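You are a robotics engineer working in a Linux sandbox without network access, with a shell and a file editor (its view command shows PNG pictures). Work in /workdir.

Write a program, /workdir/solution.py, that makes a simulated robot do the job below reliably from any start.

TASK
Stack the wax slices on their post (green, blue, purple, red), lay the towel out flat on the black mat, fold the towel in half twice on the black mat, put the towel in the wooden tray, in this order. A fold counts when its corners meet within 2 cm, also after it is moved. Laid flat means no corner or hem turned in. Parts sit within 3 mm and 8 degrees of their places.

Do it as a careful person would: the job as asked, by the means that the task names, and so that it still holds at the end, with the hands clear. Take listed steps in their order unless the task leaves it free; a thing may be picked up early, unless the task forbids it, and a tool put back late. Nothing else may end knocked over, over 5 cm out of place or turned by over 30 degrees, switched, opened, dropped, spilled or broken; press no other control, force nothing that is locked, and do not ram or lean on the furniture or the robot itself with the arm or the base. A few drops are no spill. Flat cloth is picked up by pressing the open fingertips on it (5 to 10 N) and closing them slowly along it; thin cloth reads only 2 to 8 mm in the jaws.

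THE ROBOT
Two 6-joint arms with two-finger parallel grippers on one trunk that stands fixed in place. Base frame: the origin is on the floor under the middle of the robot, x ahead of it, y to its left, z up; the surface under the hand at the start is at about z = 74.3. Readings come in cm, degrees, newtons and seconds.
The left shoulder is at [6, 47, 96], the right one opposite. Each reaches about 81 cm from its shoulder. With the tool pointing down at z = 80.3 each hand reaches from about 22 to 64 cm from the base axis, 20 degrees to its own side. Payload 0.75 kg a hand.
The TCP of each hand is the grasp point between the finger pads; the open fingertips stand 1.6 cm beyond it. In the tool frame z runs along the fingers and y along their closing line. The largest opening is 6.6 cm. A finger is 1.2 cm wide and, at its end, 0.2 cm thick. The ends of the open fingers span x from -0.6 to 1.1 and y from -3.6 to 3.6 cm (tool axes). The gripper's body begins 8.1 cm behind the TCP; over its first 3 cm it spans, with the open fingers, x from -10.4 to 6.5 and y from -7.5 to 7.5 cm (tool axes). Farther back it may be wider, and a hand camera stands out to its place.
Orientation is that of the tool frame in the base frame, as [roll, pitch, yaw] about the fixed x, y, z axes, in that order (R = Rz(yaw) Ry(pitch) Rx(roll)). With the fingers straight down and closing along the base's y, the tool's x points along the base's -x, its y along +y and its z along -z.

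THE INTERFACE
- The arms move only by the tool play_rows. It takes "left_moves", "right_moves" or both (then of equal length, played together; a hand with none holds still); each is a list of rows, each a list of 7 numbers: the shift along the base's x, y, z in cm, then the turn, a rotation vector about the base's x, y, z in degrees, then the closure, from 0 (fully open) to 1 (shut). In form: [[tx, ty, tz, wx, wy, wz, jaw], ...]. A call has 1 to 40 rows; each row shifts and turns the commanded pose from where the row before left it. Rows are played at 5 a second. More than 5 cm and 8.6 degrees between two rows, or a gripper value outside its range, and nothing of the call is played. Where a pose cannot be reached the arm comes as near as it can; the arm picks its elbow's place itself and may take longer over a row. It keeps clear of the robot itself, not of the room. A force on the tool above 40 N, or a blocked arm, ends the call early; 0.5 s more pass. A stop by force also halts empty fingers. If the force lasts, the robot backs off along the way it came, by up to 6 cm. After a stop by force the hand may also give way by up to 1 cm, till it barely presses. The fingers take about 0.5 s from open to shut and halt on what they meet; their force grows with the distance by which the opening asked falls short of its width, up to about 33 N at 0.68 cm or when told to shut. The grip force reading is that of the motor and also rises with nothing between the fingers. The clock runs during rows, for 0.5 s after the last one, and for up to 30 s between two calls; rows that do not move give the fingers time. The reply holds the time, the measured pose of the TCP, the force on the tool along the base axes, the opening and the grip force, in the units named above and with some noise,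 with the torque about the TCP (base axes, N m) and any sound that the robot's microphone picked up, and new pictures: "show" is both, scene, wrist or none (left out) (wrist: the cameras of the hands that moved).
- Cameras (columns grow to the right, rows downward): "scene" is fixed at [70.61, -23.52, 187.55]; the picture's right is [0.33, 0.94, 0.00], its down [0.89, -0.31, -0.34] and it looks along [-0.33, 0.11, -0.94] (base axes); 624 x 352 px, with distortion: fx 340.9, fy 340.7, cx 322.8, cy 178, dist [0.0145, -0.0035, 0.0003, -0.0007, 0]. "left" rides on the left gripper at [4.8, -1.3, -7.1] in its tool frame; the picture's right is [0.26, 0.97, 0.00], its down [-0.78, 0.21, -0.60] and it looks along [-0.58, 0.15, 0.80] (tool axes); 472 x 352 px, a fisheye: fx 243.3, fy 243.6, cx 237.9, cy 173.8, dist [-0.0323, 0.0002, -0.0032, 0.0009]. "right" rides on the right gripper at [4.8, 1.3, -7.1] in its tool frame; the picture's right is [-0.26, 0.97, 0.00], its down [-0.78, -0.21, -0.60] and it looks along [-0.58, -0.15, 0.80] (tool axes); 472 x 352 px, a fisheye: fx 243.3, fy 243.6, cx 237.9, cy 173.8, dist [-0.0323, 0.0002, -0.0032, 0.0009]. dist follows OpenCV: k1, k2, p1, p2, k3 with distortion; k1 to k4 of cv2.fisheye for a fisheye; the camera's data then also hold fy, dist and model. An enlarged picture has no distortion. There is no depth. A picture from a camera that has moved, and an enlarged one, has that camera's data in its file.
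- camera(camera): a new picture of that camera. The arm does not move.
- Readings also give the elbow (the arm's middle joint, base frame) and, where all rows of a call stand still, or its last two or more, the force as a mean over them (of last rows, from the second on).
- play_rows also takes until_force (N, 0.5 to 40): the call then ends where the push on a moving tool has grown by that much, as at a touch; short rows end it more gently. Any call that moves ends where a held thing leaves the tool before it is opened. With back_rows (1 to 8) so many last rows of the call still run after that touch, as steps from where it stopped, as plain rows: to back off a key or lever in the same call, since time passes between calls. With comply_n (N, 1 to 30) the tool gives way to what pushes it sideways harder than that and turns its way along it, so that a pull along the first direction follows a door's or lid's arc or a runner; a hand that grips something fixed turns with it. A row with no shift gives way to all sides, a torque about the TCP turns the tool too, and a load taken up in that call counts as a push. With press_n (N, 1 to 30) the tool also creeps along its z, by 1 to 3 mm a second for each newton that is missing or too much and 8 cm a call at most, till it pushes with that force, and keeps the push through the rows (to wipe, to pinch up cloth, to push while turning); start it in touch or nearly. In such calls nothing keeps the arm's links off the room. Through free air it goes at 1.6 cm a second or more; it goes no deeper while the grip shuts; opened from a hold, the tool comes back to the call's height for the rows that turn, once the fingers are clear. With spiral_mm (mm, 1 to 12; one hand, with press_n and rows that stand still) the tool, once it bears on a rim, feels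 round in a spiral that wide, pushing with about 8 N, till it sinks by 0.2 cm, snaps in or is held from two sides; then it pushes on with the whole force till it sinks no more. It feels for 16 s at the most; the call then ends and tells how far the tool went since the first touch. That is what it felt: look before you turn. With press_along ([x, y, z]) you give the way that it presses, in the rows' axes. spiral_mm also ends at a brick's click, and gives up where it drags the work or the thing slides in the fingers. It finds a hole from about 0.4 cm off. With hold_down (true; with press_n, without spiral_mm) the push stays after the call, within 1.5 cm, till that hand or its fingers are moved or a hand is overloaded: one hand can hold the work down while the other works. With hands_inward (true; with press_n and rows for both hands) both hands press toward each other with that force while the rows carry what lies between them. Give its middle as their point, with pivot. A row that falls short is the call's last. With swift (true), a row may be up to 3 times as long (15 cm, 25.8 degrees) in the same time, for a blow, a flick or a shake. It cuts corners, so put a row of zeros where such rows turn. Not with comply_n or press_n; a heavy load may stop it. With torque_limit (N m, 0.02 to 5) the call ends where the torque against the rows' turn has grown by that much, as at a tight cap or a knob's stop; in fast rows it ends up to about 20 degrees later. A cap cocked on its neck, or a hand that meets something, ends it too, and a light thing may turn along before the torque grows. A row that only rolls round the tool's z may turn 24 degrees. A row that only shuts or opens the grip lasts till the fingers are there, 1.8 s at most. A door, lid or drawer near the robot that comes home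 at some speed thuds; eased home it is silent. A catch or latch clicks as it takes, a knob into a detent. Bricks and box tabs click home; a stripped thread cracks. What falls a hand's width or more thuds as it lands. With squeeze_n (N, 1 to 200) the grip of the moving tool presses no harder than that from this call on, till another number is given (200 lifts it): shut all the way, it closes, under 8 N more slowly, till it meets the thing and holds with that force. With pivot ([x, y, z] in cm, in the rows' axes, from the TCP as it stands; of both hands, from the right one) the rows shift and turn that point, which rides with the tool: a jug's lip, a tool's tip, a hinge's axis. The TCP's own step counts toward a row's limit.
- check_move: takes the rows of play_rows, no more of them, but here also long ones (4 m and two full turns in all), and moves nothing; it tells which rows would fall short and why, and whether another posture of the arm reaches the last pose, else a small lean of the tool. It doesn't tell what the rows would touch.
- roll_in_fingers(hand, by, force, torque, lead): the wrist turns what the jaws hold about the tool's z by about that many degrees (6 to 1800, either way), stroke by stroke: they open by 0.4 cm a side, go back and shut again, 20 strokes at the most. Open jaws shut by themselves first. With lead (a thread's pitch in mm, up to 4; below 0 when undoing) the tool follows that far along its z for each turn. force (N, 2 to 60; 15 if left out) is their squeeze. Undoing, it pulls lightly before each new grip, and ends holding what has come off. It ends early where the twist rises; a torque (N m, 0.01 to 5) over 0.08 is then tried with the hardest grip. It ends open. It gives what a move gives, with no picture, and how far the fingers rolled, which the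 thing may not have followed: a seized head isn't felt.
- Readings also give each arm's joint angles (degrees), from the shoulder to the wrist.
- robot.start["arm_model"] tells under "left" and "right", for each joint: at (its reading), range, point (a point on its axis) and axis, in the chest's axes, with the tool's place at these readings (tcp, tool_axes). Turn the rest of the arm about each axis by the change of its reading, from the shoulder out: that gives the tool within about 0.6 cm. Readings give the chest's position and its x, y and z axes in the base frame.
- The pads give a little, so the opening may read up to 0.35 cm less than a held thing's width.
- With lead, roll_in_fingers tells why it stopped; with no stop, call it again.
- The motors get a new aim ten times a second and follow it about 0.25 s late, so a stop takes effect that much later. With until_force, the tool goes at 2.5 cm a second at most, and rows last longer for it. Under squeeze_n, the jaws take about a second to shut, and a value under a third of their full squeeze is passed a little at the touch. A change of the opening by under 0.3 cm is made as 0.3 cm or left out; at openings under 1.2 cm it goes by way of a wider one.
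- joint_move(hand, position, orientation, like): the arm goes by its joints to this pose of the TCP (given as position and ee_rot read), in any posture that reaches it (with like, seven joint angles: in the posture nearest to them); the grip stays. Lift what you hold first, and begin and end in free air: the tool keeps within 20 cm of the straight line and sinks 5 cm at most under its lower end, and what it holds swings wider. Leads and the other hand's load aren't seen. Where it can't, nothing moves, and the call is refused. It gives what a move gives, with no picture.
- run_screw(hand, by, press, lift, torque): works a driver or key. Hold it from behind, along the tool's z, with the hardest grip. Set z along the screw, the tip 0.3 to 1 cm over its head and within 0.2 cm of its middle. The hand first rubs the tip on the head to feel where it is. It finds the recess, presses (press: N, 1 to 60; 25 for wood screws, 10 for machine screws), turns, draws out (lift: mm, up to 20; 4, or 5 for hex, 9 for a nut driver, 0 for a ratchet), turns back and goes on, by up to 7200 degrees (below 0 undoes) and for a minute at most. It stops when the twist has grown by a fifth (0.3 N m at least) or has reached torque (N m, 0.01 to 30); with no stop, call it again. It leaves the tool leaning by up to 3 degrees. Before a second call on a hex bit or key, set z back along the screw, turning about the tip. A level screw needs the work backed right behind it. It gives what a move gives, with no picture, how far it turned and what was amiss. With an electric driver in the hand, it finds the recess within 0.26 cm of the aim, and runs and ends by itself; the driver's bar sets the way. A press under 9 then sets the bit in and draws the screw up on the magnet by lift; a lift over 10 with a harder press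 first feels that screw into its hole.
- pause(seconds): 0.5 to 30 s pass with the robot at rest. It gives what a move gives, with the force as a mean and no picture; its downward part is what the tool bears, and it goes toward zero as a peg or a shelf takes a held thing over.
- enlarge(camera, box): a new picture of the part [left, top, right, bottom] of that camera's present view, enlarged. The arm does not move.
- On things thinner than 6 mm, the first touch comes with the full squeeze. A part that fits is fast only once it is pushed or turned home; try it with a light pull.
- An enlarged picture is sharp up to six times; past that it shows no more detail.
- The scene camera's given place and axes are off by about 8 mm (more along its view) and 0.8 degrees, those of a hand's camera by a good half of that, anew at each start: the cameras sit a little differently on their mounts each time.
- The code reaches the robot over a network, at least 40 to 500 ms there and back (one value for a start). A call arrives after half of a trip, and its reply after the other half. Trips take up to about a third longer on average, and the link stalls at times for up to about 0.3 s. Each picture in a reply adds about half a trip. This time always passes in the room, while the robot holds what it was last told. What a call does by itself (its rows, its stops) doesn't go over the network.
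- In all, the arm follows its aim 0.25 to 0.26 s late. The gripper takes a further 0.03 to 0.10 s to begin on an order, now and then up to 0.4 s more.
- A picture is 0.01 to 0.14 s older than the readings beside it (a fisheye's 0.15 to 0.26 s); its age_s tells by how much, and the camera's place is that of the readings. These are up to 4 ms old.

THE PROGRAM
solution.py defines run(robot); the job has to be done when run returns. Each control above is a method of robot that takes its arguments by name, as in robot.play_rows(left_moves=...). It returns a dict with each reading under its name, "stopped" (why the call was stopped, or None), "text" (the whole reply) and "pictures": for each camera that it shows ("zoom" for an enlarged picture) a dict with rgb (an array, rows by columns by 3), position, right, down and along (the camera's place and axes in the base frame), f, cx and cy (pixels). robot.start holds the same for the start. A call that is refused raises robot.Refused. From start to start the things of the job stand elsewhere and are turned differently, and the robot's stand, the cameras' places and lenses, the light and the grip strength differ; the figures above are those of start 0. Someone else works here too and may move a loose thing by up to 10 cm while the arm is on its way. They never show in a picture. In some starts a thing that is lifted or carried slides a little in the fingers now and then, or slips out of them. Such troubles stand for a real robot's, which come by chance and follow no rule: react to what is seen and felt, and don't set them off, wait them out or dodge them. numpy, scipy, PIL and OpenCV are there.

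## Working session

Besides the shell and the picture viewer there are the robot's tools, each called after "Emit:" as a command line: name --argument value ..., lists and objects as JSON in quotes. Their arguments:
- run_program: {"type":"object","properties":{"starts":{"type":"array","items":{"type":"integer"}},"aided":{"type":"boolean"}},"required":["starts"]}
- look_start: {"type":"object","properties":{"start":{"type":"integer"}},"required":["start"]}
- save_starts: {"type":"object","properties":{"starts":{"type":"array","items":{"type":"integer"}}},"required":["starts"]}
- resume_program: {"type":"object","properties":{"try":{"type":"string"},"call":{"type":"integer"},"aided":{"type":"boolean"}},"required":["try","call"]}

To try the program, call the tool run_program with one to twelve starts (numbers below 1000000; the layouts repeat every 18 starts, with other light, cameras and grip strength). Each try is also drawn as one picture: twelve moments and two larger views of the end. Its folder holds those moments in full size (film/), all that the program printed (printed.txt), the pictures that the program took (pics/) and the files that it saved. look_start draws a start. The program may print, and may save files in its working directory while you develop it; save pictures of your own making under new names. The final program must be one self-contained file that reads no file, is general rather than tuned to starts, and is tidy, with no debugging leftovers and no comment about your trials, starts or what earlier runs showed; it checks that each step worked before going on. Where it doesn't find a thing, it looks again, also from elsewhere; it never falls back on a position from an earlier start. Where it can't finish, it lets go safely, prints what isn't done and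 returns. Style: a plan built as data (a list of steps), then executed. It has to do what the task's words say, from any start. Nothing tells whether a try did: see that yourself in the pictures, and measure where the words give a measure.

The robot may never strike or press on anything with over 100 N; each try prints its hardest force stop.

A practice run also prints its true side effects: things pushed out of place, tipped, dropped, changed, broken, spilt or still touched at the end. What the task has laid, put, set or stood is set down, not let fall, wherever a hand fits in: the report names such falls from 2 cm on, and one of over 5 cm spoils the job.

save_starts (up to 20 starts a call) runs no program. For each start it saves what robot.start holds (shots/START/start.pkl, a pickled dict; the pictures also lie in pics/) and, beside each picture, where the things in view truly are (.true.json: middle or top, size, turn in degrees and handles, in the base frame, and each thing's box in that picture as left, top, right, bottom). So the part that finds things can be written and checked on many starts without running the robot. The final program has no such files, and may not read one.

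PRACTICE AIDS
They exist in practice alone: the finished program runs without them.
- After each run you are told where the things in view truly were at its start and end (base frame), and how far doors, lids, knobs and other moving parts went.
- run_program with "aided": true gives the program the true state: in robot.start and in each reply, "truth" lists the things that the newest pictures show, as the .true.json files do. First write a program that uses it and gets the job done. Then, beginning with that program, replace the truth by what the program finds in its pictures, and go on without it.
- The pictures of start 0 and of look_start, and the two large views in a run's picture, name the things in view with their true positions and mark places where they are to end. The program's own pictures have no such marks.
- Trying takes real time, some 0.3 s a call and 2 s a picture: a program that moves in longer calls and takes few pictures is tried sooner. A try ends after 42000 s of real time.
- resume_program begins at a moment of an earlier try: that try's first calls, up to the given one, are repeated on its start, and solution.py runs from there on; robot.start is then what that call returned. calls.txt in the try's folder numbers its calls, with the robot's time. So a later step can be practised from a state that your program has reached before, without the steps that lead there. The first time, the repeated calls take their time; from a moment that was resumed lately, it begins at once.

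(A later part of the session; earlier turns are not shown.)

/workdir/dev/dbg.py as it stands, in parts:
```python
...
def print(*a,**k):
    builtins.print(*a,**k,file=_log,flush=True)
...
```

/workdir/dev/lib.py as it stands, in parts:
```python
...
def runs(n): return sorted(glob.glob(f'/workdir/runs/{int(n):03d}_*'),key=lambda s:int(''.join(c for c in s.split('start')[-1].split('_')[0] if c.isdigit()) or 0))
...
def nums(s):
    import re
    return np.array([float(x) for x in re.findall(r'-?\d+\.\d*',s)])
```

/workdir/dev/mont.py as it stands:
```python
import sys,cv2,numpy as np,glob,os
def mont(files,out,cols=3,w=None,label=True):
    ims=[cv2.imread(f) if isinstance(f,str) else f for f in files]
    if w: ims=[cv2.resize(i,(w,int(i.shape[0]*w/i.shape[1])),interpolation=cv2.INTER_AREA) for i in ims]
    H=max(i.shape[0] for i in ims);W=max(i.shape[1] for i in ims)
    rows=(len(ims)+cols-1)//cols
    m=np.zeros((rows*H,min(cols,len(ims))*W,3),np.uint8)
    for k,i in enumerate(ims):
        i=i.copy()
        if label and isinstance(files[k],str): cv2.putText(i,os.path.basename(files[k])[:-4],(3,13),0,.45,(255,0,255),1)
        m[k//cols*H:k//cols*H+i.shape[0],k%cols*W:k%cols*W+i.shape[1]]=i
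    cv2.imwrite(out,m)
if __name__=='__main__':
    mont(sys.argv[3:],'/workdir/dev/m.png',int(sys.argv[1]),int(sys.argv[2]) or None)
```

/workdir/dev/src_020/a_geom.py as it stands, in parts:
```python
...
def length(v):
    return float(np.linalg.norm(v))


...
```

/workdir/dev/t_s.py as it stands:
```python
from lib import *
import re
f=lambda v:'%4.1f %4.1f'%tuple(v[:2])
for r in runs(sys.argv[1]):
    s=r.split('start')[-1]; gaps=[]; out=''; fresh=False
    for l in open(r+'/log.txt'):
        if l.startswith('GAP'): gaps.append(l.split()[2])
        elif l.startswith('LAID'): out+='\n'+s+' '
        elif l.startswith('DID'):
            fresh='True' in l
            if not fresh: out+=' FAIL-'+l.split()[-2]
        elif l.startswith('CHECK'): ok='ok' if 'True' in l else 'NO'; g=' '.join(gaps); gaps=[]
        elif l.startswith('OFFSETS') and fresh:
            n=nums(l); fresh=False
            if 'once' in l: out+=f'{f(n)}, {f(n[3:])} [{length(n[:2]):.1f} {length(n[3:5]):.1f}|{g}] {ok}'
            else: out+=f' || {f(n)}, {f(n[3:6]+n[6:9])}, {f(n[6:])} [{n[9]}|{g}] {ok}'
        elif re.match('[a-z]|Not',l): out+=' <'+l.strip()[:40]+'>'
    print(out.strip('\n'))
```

Emit:
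run_program --starts '[4,22,11,29,1,19,2,5,12,16,34,17]' --aided true

```text
start 4: the program ran to its end; ended at 1335 s after 845 calls; force stops 1, the hardest at 41 N; side effects: none; picture: runs/021_start4/film.png
truly, at the start (base frame, cm): stepped ring post middle [40.0, 40.4, 78.7], turned -20.0 degrees; wax ring slice middle [43.8, 26.2, 74.6], turned 172.0 degrees; wax ring slice middle [38.8, 30.9, 74.6], turned 81.0 degrees; wax ring slice middle [45.0, 51.4, 74.6], turned 156.0 degrees; wax ring slice middle [36.3, 51.6, 74.6], turned -17.0 degrees; towel middle [61.9, 37.8, 76.0], its own corners [[57.5, 49.3, 78.3], [52.3, 33.4, 79.6], [67.8, 26.2, 78.2], [73.5, 44.3, 74.7]], 38% lying open; black mat top [53.5, 0.0, 74.3], turned -90.0 degrees; wooden tray top [46.9, -40.7, 74.5], turned -82.0 degrees; washing tub middle [62.1, 37.8, 76.5], turned -106.0 degrees
truly, at the end (base frame, cm): stepped ring post middle [40.0, 40.4, 78.7], turned -20.0 degrees; wax ring slice middle [43.8, 26.2, 74.6], turned 172.0 degrees; wax ring slice middle [38.8, 30.9, 74.6], turned 81.0 degrees; wax ring slice middle [45.0, 51.4, 74.6], turned 156.0 degrees; wax ring slice middle [36.3, 51.6, 74.6], turned -17.0 degrees; towel middle [41.6, -4.3, 75.6], its own corners [[34.8, 3.0, 76.8], [35.3, 5.0, 75.0], [34.9, 3.3, 75.2], [34.6, 4.3, 74.6]], 28% lying open; black mat top [53.5, 0.0, 74.3], turned -90.0 degrees; wooden tray top [46.9, -40.7, 74.5], turned -82.0 degrees; wooden tray middle [46.9, -40.7, 75.2], turned -82.0 degrees; red tape gun middle [49.9, 83.5, 76.9], turned 10.0 degrees

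start 22: the program ran to its end; ended at 1155 s after 693 calls; force stops 0; side effects: none; picture: runs/021_start22/film.png
truly, at the start (base frame, cm): stepped ring post middle [40.0, 40.4, 78.7], turned -20.0 degrees; wax ring slice middle [43.8, 26.2, 74.6], turned 172.0 degrees; wax ring slice middle [38.8, 30.9, 74.6], turned 81.0 degrees; wax ring slice middle [45.0, 51.4, 74.6], turned 156.0 degrees; wax ring slice middle [36.3, 51.6, 74.6], turned -17.0 degrees; towel middle [61.9, 37.8, 76.0], its own corners [[57.5, 49.3, 78.3], [52.3, 33.4, 79.6], [67.8, 26.2, 78.2], [73.5, 44.3, 74.7]], 38% lying open; black mat top [53.5, 0.0, 74.3], turned -90.0 degrees; wooden tray top [46.9, -40.7, 74.5], turned -82.0 degrees; washing tub middle [62.1, 37.8, 76.5], turned -106.0 degrees
truly, at the end (base frame, cm): stepped ring post middle [40.0, 40.4, 78.7], turned -20.0 degrees; wax ring slice middle [44.4, 26.7, 74.6], turned -180.0 degrees; wax ring slice middle [38.8, 30.9, 74.6], turned 81.0 degrees; wax ring slice middle [45.0, 51.4, 74.6], turned 156.0 degrees; wax ring slice middle [36.3, 51.6, 74.6], turned -17.0 degrees; towel middle [42.7, -2.8, 75.0], its own corners [[36.3, -20.9, 74.6], [38.3, -21.7, 76.0], [35.4, 13.2, 75.1], [36.5, 15.4, 75.0]], 52% lying open; black mat top [53.5, 0.0, 74.3], turned -90.0 degrees; wooden tray top [46.9, -40.8, 74.5], turned -82.0 degrees; wooden tray middle [46.9, -40.8, 75.2], turned -82.0 degrees; red tape gun middle [49.9, 83.5, 76.9], turned 10.0 degrees

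start 11: the program ran to its end; ended at 1166 s after 706 calls; force stops 1, the hardest at 40 N; side effects: none; picture: runs/021_start11/film.png
truly, at the start (base frame, cm): stepped ring post middle [45.0, 28.4, 78.7], turned -83.0 degrees; wax ring slice middle [49.3, 47.6, 74.6], turned 131.0 degrees; wax ring slice middle [41.1, 38.4, 74.6], turned 164.0 degrees; wax ring slice middle [38.9, 48.8, 74.6], turned 139.0 degrees; wax ring slice middle [46.8, 40.9, 74.6], turned -125.0 degrees; towel middle [67.8, 37.3, 76.0], its own corners [[59.1, 45.9, 78.3], [60.8, 29.3, 79.6], [77.9, 29.1, 78.2], [75.7, 47.9, 74.7]], 38% lying open; black mat top [58.5, 0.0, 74.3], turned -90.0 degrees; wooden tray top [56.5, -41.0, 74.5], turned -77.0 degrees
truly, at the end (base frame, cm): stepped ring post middle [45.0, 28.4, 78.7], turned -83.0 degrees; wax ring slice middle [49.3, 47.6, 74.6], turned 131.0 degrees; wax ring slice middle [41.1, 38.4, 74.6], turned 164.0 degrees; wax ring slice middle [38.9, 48.8, 74.6], turned 139.0 degrees; wax ring slice middle [46.8, 40.9, 74.6], turned -125.0 degrees; towel middle [46.1, -0.9, 75.0], its own corners [[39.3, -17.6, 75.3], [40.3, -19.4, 75.6], [38.9, 16.3, 74.6], [40.0, 16.5, 76.1]], 54% lying open; black mat top [58.5, 0.0, 74.3], turned -90.0 degrees; wooden tray top [56.6, -41.4, 74.5], turned -78.0 degrees; wooden tray middle [56.6, -41.4, 75.2], turned -78.0 degrees

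start 29: the program ran to its end; ended at 1173 s after 730 calls; force stops 0; side effects: none; picture: runs/021_start29/film.png
truly, at the start (base frame, cm): stepped ring post middle [45.0, 28.4, 78.7], turned -83.0 degrees; wax ring slice middle [49.3, 47.6, 74.6], turned 131.0 degrees; wax ring slice middle [41.1, 38.4, 74.6], turned 164.0 degrees; wax ring slice middle [38.9, 48.8, 74.6], turned 139.0 degrees; wax ring slice middle [46.8, 40.9, 74.6], turned -125.0 degrees; towel middle [67.8, 37.3, 76.0], its own corners [[59.1, 46.0, 78.3], [60.8, 29.3, 79.6], [77.9, 29.1, 78.2], [75.7, 47.9, 74.7]], 38% lying open; black mat top [58.5, 0.0, 74.3], turned -90.0 degrees; wooden tray top [56.6, -41.0, 74.5], turned -77.0 degrees
truly, at the end (base frame, cm): stepped ring post middle [45.0, 28.4, 78.7], turned -83.0 degrees; wax ring slice middle [49.3, 47.6, 74.6], turned 131.0 degrees; wax ring slice middle [41.1, 38.4, 74.6], turned 164.0 degrees; wax ring slice middle [38.9, 48.8, 74.6], turned 139.0 degrees; wax ring slice middle [46.8, 40.9, 74.6], turned -125.0 degrees; towel middle [46.4, -7.2, 75.7], its own corners [[38.5, 0.2, 76.7], [39.6, 1.3, 75.9], [40.4, 0.4, 75.2], [39.8, 1.3, 74.6]], 28% lying open; black mat top [58.5, 0.0, 74.3], turned -90.0 degrees; wooden tray top [56.6, -41.1, 74.5], turned -77.0 degrees; wooden tray middle [56.6, -41.1, 75.2], turned -77.0 degrees; red tape gun middle [54.9, 83.5, 76.9], turned 10.0 degrees

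start 1: the program ran to its end; ended at 1206 s after 730 calls; force stops 0; side effects: none; picture: runs/021_start1/film.png
truly, at the start (base frame, cm): stepped ring post middle [40.6, 28.2, 78.7], turned 93.0 degrees; wax ring slice middle [38.7, 52.4, 74.6], turned 159.0 degrees; wax ring slice middle [34.0, 38.8, 74.6], turned -140.0 degrees; wax ring slice middle [35.9, 46.5, 74.6], turned 55.0 degrees; wax ring slice middle [42.6, 42.0, 74.6], turned 164.0 degrees; towel middle [65.2, 38.6, 76.0], its own corners [[54.7, 45.0, 78.3], [60.4, 29.2, 79.6], [77.0, 33.1, 78.2], [70.4, 50.8, 74.7]], 38% lying open; black mat top [53.5, 0.0, 74.3], turned -90.0 degrees; wooden tray top [47.7, -40.9, 74.5], turned -100.0 degrees
truly, at the end (base frame, cm): stepped ring post middle [40.6, 28.2, 78.7], turned 93.0 degrees; wax ring slice middle [38.7, 52.4, 74.6], turned 159.0 degrees; wax ring slice middle [34.0, 38.8, 74.6], turned -140.0 degrees; wax ring slice middle [35.9, 46.5, 74.6], turned 55.0 degrees; wax ring slice middle [42.6, 42.0, 74.6], turned 164.0 degrees; towel middle [41.1, -2.8, 75.6], its own corners [[34.1, 4.8, 76.4], [34.3, 6.2, 75.6], [33.8, 4.8, 74.9], [35.2, 5.8, 74.6]], 27% lying open; black mat top [53.5, 0.0, 74.3], turned -90.0 degrees; wooden tray top [47.7, -40.9, 74.5], turned -100.0 degrees; wooden tray middle [47.7, -40.9, 75.2], turned -100.0 degrees; red tape gun middle [49.9, 83.5, 76.9], turned 10.0 degrees

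start 19: the program ran to its end; ended at 1141 s after 657 calls; force stops 0; side effects: none; picture: runs/021_start19/film.png
truly, at the start (base frame, cm): stepped ring post middle [40.6, 28.2, 78.7], turned 93.0 degrees; wax ring slice middle [38.7, 52.4, 74.6], turned 159.0 degrees; wax ring slice middle [34.0, 38.8, 74.6], turned -140.0 degrees; wax ring slice middle [35.9, 46.5, 74.6], turned 55.0 degrees; wax ring slice middle [42.6, 42.0, 74.6], turned 164.0 degrees; towel middle [65.2, 38.6, 76.0], its own corners [[54.7, 45.0, 78.3], [60.4, 29.2, 79.6], [77.0, 33.1, 78.2], [70.4, 50.8, 74.7]], 38% lying open; black mat top [53.5, 0.0, 74.3], turned -90.0 degrees; wooden tray top [47.7, -40.9, 74.5], turned -100.0 degrees
truly, at the end (base frame, cm): stepped ring post middle [40.6, 28.2, 78.7], turned 93.0 degrees; wax ring slice middle [38.7, 52.4, 74.6], turned 159.0 degrees; wax ring slice middle [34.0, 38.8, 74.6], turned -140.0 degrees; wax ring slice middle [35.9, 46.5, 74.6], turned 55.0 degrees; wax ring slice middle [42.6, 42.0, 74.6], turned 164.0 degrees; towel middle [42.6, -1.7, 75.6], its own corners [[34.6, 5.5, 74.8], [35.3, 5.9, 75.6], [36.6, 7.3, 75.5], [35.6, 6.2, 76.1]], 28% lying open; black mat top [53.5, 0.0, 74.3], turned -90.0 degrees; wooden tray top [47.7, -40.9, 74.5], turned -100.0 degrees; wooden tray middle [47.7, -40.9, 75.2], turned -100.0 degrees

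start 2: the program ran to its end; ended at 1303 s after 702 calls; force stops 0; side effects: none; picture: runs/021_start2/film.png
truly, at the start (base frame, cm): stepped ring post middle [38.9, 26.3, 78.7], turned 0.0 degrees; wax ring slice middle [45.3, 42.4, 74.6], turned 171.0 degrees; wax ring slice middle [39.1, 48.8, 74.6], turned 129.0 degrees; wax ring slice middle [30.4, 25.7, 74.6], turned -126.0 degrees; wax ring slice middle [39.8, 34.8, 74.6], turned 164.0 degrees; towel middle [62.5, 30.8, 76.0], its own corners [[55.5, 40.9, 78.3], [54.2, 24.2, 79.6], [70.9, 20.9, 78.2], [72.3, 39.8, 74.7]], 38% lying open; black mat top [53.5, -5.0, 74.3], turned -90.0 degrees; wooden tray top [50.4, -45.8, 74.5], turned -95.0 degrees
truly, at the end (base frame, cm): stepped ring post middle [38.9, 26.3, 78.7], turned 0.0 degrees; wax ring slice middle [45.3, 42.4, 74.6], turned 171.0 degrees; wax ring slice middle [39.1, 48.8, 74.6], turned 129.0 degrees; wax ring slice middle [30.4, 25.7, 74.6], turned -126.0 degrees; wax ring slice middle [39.8, 34.8, 74.6], turned 164.0 degrees; towel middle [40.7, -1.2, 75.5], its own corners [[33.1, 6.4, 74.6], [33.6, 6.2, 75.2], [33.5, 7.2, 75.5], [33.7, 6.8, 76.4]], 28% lying open; black mat top [53.5, -5.0, 74.3], turned -90.0 degrees; wooden tray top [50.4, -45.8, 74.5], turned -95.0 degrees; wooden tray middle [50.4, -45.8, 75.2], turned -95.0 degrees; red tape gun middle [49.9, 78.5, 76.9], turned 10.0 degrees

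start 5: the program ran to its end; ended at 1337 s after 680 calls; force stops 0; side effects: none; picture: runs/021_start5/film.png
truly, at the start (base frame, cm): stepped ring post middle [41.0, 26.3, 78.7], turned -98.0 degrees; wax ring slice middle [41.2, 39.4, 74.6], turned 124.0 degrees; wax ring slice middle [35.3, 46.8, 74.6], turned -45.0 degrees; wax ring slice middle [32.5, 24.1, 74.6], turned -74.0 degrees; wax ring slice middle [34.5, 34.7, 74.6], turned -5.0 degrees; towel middle [61.3, 33.6, 76.0], its own corners [[52.9, 42.6, 78.3], [54.1, 25.9, 79.6], [71.1, 25.1, 78.2], [69.7, 44.0, 74.7]], 38% lying open; black mat top [53.5, -5.0, 74.3], turned -90.0 degrees; wooden tray top [45.5, -45.1, 74.5], turned -105.0 degrees; washing tub middle [61.5, 33.7, 76.5], turned -84.0 degrees
truly, at the end (base frame, cm): stepped ring post middle [41.0, 26.3, 78.7], turned -98.0 degrees; wax ring slice middle [41.2, 39.4, 74.6], turned 124.0 degrees; wax ring slice middle [35.3, 46.8, 74.6], turned -45.0 degrees; wax ring slice middle [32.5, 24.1, 74.6], turned -74.0 degrees; wax ring slice middle [34.5, 34.7, 74.6], turned -5.0 degrees; towel middle [42.6, -4.1, 75.6], its own corners [[36.7, 4.5, 76.7], [36.8, 4.5, 75.8], [36.4, 4.7, 75.1], [36.0, 4.4, 74.6]], 26% lying open; black mat top [53.5, -5.0, 74.3], turned -90.0 degrees; wooden tray top [45.5, -45.1, 74.5], turned -105.0 degrees; wooden tray middle [45.5, -45.1, 75.2], turned -105.0 degrees; red tape gun middle [49.9, 78.5, 76.9], turned 10.0 degrees

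start 12: the program ran to its end; ended at 1275 s after 760 calls; force stops 0; side effects: tw towel is still touched; picture: runs/021_start12/film.png
truly, at the start (base frame, cm): stepped ring post middle [36.3, 28.0, 78.7], turned -175.0 degrees; wax ring slice middle [27.2, 33.0, 74.6], turned -53.0 degrees; wax ring slice middle [35.0, 47.9, 74.6], turned 92.0 degrees; wax ring slice middle [39.7, 42.5, 74.6], turned 22.0 degrees; wax ring slice middle [32.7, 37.5, 74.6], turned -105.0 degrees; towel middle [57.5, 39.6, 76.0], its own corners [[49.4, 48.9, 78.3], [50.0, 32.2, 79.6], [66.9, 30.7, 78.2], [66.2, 49.6, 74.7]], 37% lying open; black mat top [48.5, 0.0, 74.3], turned -90.0 degrees; wooden tray top [49.8, -36.2, 74.5], turned -94.0 degrees; washing tub middle [57.7, 39.6, 76.5], turned -86.0 degrees
truly, at the end (base frame, cm): stepped ring post middle [36.3, 28.0, 78.7], turned -175.0 degrees; wax ring slice middle [27.2, 33.0, 74.6], turned -53.0 degrees; wax ring slice middle [35.0, 47.9, 74.6], turned 92.0 degrees; wax ring slice middle [39.7, 42.5, 74.6], turned 22.0 degrees; wax ring slice middle [32.7, 37.5, 74.6], turned -105.0 degrees; towel middle [32.6, -3.2, 100.9], its own corners [[34.0, -19.5, 84.2], [31.1, -20.0, 111.6], [31.6, 14.7, 110.9], [33.5, 11.0, 94.7]], 19% lying open; black mat top [48.5, 0.0, 74.3], turned -90.0 degrees; wooden tray top [49.8, -37.6, 74.5], turned -96.0 degrees

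start 16: the program ran to its end; ended at 1244 s after 748 calls; force stops 0; side effects: none; picture: runs/021_start16/film.png
truly, at the start (base frame, cm): stepped ring post middle [35.2, 14.2, 78.7], turned -106.0 degrees; wax ring slice middle [30.7, 31.7, 74.6], turned 166.0 degrees; wax ring slice middle [37.5, 30.2, 74.6], turned -95.0 degrees; wax ring slice middle [36.8, 23.6, 74.6], turned 153.0 degrees; wax ring slice middle [29.4, 23.0, 74.6], turned -16.0 degrees; towel middle [62.5, 21.3, 76.0], its own corners [[54.7, 30.8, 78.3], [54.8, 14.1, 79.6], [71.7, 12.2, 78.2], [71.5, 31.1, 74.7]], 38% lying open; black mat top [48.5, -15.0, 74.3], turned -90.0 degrees; wooden tray top [41.0, -54.2, 74.5], turned -84.0 degrees; washing tub middle [62.7, 21.3, 76.5], turned -88.0 degrees
truly, at the end (base frame, cm): stepped ring post middle [35.2, 14.2, 78.7], turned -106.0 degrees; wax ring slice middle [30.7, 31.7, 74.6], turned 166.0 degrees; wax ring slice middle [37.5, 30.2, 74.6], turned -95.0 degrees; wax ring slice middle [36.8, 23.6, 74.6], turned 153.0 degrees; wax ring slice middle [29.4, 23.0, 74.6], turned -16.0 degrees; towel middle [35.7, -3.7, 75.7], its own corners [[29.6, 4.8, 74.6], [28.7, 4.7, 75.0], [29.6, 4.4, 75.9], [28.5, 3.9, 76.0]], 26% lying open; black mat top [48.5, -15.0, 74.3], turned -90.0 degrees; wooden tray top [41.0, -54.2, 74.5], turned -84.0 degrees; wooden tray middle [41.0, -54.2, 75.2], turned -84.0 degrees; red tape gun middle [44.9, 68.5, 76.9], turned 10.0 degrees; white carton back bottom flap middle [34.9, 94.6, 75.1], turned to 0.0 degrees (shut 90.0, open 0.0)
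truly, parts that move: white carton right bottom flap turns from 90 (shut) to 0 (open) degrees: -0 at the start, -0 to -0 on the way, -0 at the end; white carton back bottom flap turns from 90 (shut) to 0 (open) degrees: 0 at the start, 0 to 0 on the way, 0 at the end; white carton right wall turns from 90 (shut) to 0 (open) degrees: 2 at the start, 2 to 2 on the way, 2 at the end; white carton back wall turns from 90 (shut) to 0 (open) degrees: 178 at the start, 178 to 178 on the way, 178 at the end

start 34: the program ran to its end; ended at 1131 s after 679 calls; force stops 1, the hardest at 40 N; side effects: none; picture: runs/021_start34/film.png
truly, at the start (base frame, cm): stepped ring post middle [35.2, 14.2, 78.7], turned -106.0 degrees; wax ring slice middle [30.7, 31.8, 74.6], turned 166.0 degrees; wax ring slice middle [37.5, 30.2, 74.6], turned -95.0 degrees; wax ring slice middle [36.8, 23.6, 74.6], turned 153.0 degrees; wax ring slice middle [29.4, 23.0, 74.6], turned -16.0 degrees; towel middle [62.5, 21.4, 76.0], its own corners [[54.7, 30.8, 78.3], [54.8, 14.1, 79.6], [71.7, 12.2, 78.2], [71.5, 31.1, 74.7]], 38% lying open; black mat top [48.5, -15.0, 74.3], turned -90.0 degrees; wooden tray top [41.1, -54.2, 74.5], turned -84.0 degrees; washing tub middle [62.7, 21.4, 76.5], turned -88.0 degrees; red tape gun middle [44.9, 68.5, 76.9], turned 10.0 degrees
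truly, at the end (base frame, cm): stepped ring post middle [35.2, 14.2, 78.7], turned -106.0 degrees; wax ring slice middle [30.7, 31.8, 74.6], turned 166.0 degrees; wax ring slice middle [37.5, 30.2, 74.6], turned -95.0 degrees; wax ring slice middle [36.8, 23.6, 74.6], turned 153.0 degrees; wax ring slice middle [29.4, 23.0, 74.6], turned -16.0 degrees; towel middle [36.3, -4.0, 75.5], its own corners [[31.0, 4.7, 76.9], [30.0, 5.1, 75.7], [30.3, 4.7, 75.1], [30.0, 4.1, 74.6]], 27% lying open; black mat top [48.5, -15.0, 74.3], turned -90.0 degrees; wooden tray middle [41.1, -54.2, 75.2], turned -84.0 degrees; red tape gun middle [44.9, 68.5, 76.9], turned 10.0 degrees
truly, parts that move: white carton right bottom flap turns from 90 (shut) to 0 (open) degrees: -0 at the start, -0 to -0 on the way, -0 at the end; white carton back bottom flap turns from 90 (shut) to 0 (open) degrees: 0 at the start, 0 to 0 on the way, 0 at the end; white carton right wall turns from 90 (shut) to 0 (open) degrees: 2 at the start, 2 to 2 on the way, 2 at the end; white carton back wall turns from 90 (shut) to 0 (open) degrees: 178 at the start, 178 to 178 on the way, 178 at the end

start 17: the program ran to its end; ended at 1170 s after 665 calls; force stops 0; side effects: none; picture: runs/021_start17/film.png
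truly, at the start (base frame, cm): stepped ring post middle [32.5, 19.4, 78.7], turned -95.0 degrees; wax ring slice middle [38.5, 30.2, 74.6], turned -107.0 degrees; wax ring slice middle [29.6, 42.2, 74.6], turned -106.0 degrees; wax ring slice middle [32.3, 26.9, 74.6], turned -93.0 degrees; wax ring slice middle [31.4, 33.5, 74.6], turned 43.0 degrees; towel middle [60.5, 28.3, 76.0], its own corners [[52.1, 37.2, 78.3], [53.3, 20.5, 79.6], [70.3, 19.7, 78.2], [68.8, 38.6, 74.7]], 38% lying open; black mat top [48.5, -10.0, 74.3], turned -90.0 degrees; wooden tray top [46.2, -49.3, 74.5], turned -79.0 degrees; washing tub middle [60.7, 28.3, 76.5], turned -84.0 degrees; red tape gun middle [44.9, 73.5, 76.9], turned 10.0 degrees
truly, at the end (base frame, cm): stepped ring post middle [32.5, 19.4, 78.7], turned -95.0 degrees; wax ring slice middle [38.5, 30.2, 74.6], turned -107.0 degrees; wax ring slice middle [29.6, 42.2, 74.6], turned -106.0 degrees; wax ring slice middle [32.3, 26.9, 74.6], turned -93.0 degrees; wax ring slice middle [31.4, 33.5, 74.6], turned 43.0 degrees; towel middle [37.2, -0.2, 75.5], its own corners [[30.5, 7.7, 74.6], [30.8, 7.9, 75.1], [30.2, 9.1, 75.4], [30.3, 8.1, 76.1]], 28% lying open; black mat top [48.5, -10.0, 74.3], turned -90.0 degrees; wooden tray top [46.2, -49.3, 74.5], turned -79.0 degrees; wooden tray middle [46.2, -49.3, 75.2], turned -79.0 degrees; red tape gun middle [44.9, 73.5, 76.9], turned 10.0 degrees
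truly, parts that move: white carton right bottom flap turns from 90 (shut) to 0 (open) degrees: -0 at the start, -0 to -0 on the way, -0 at the end
```

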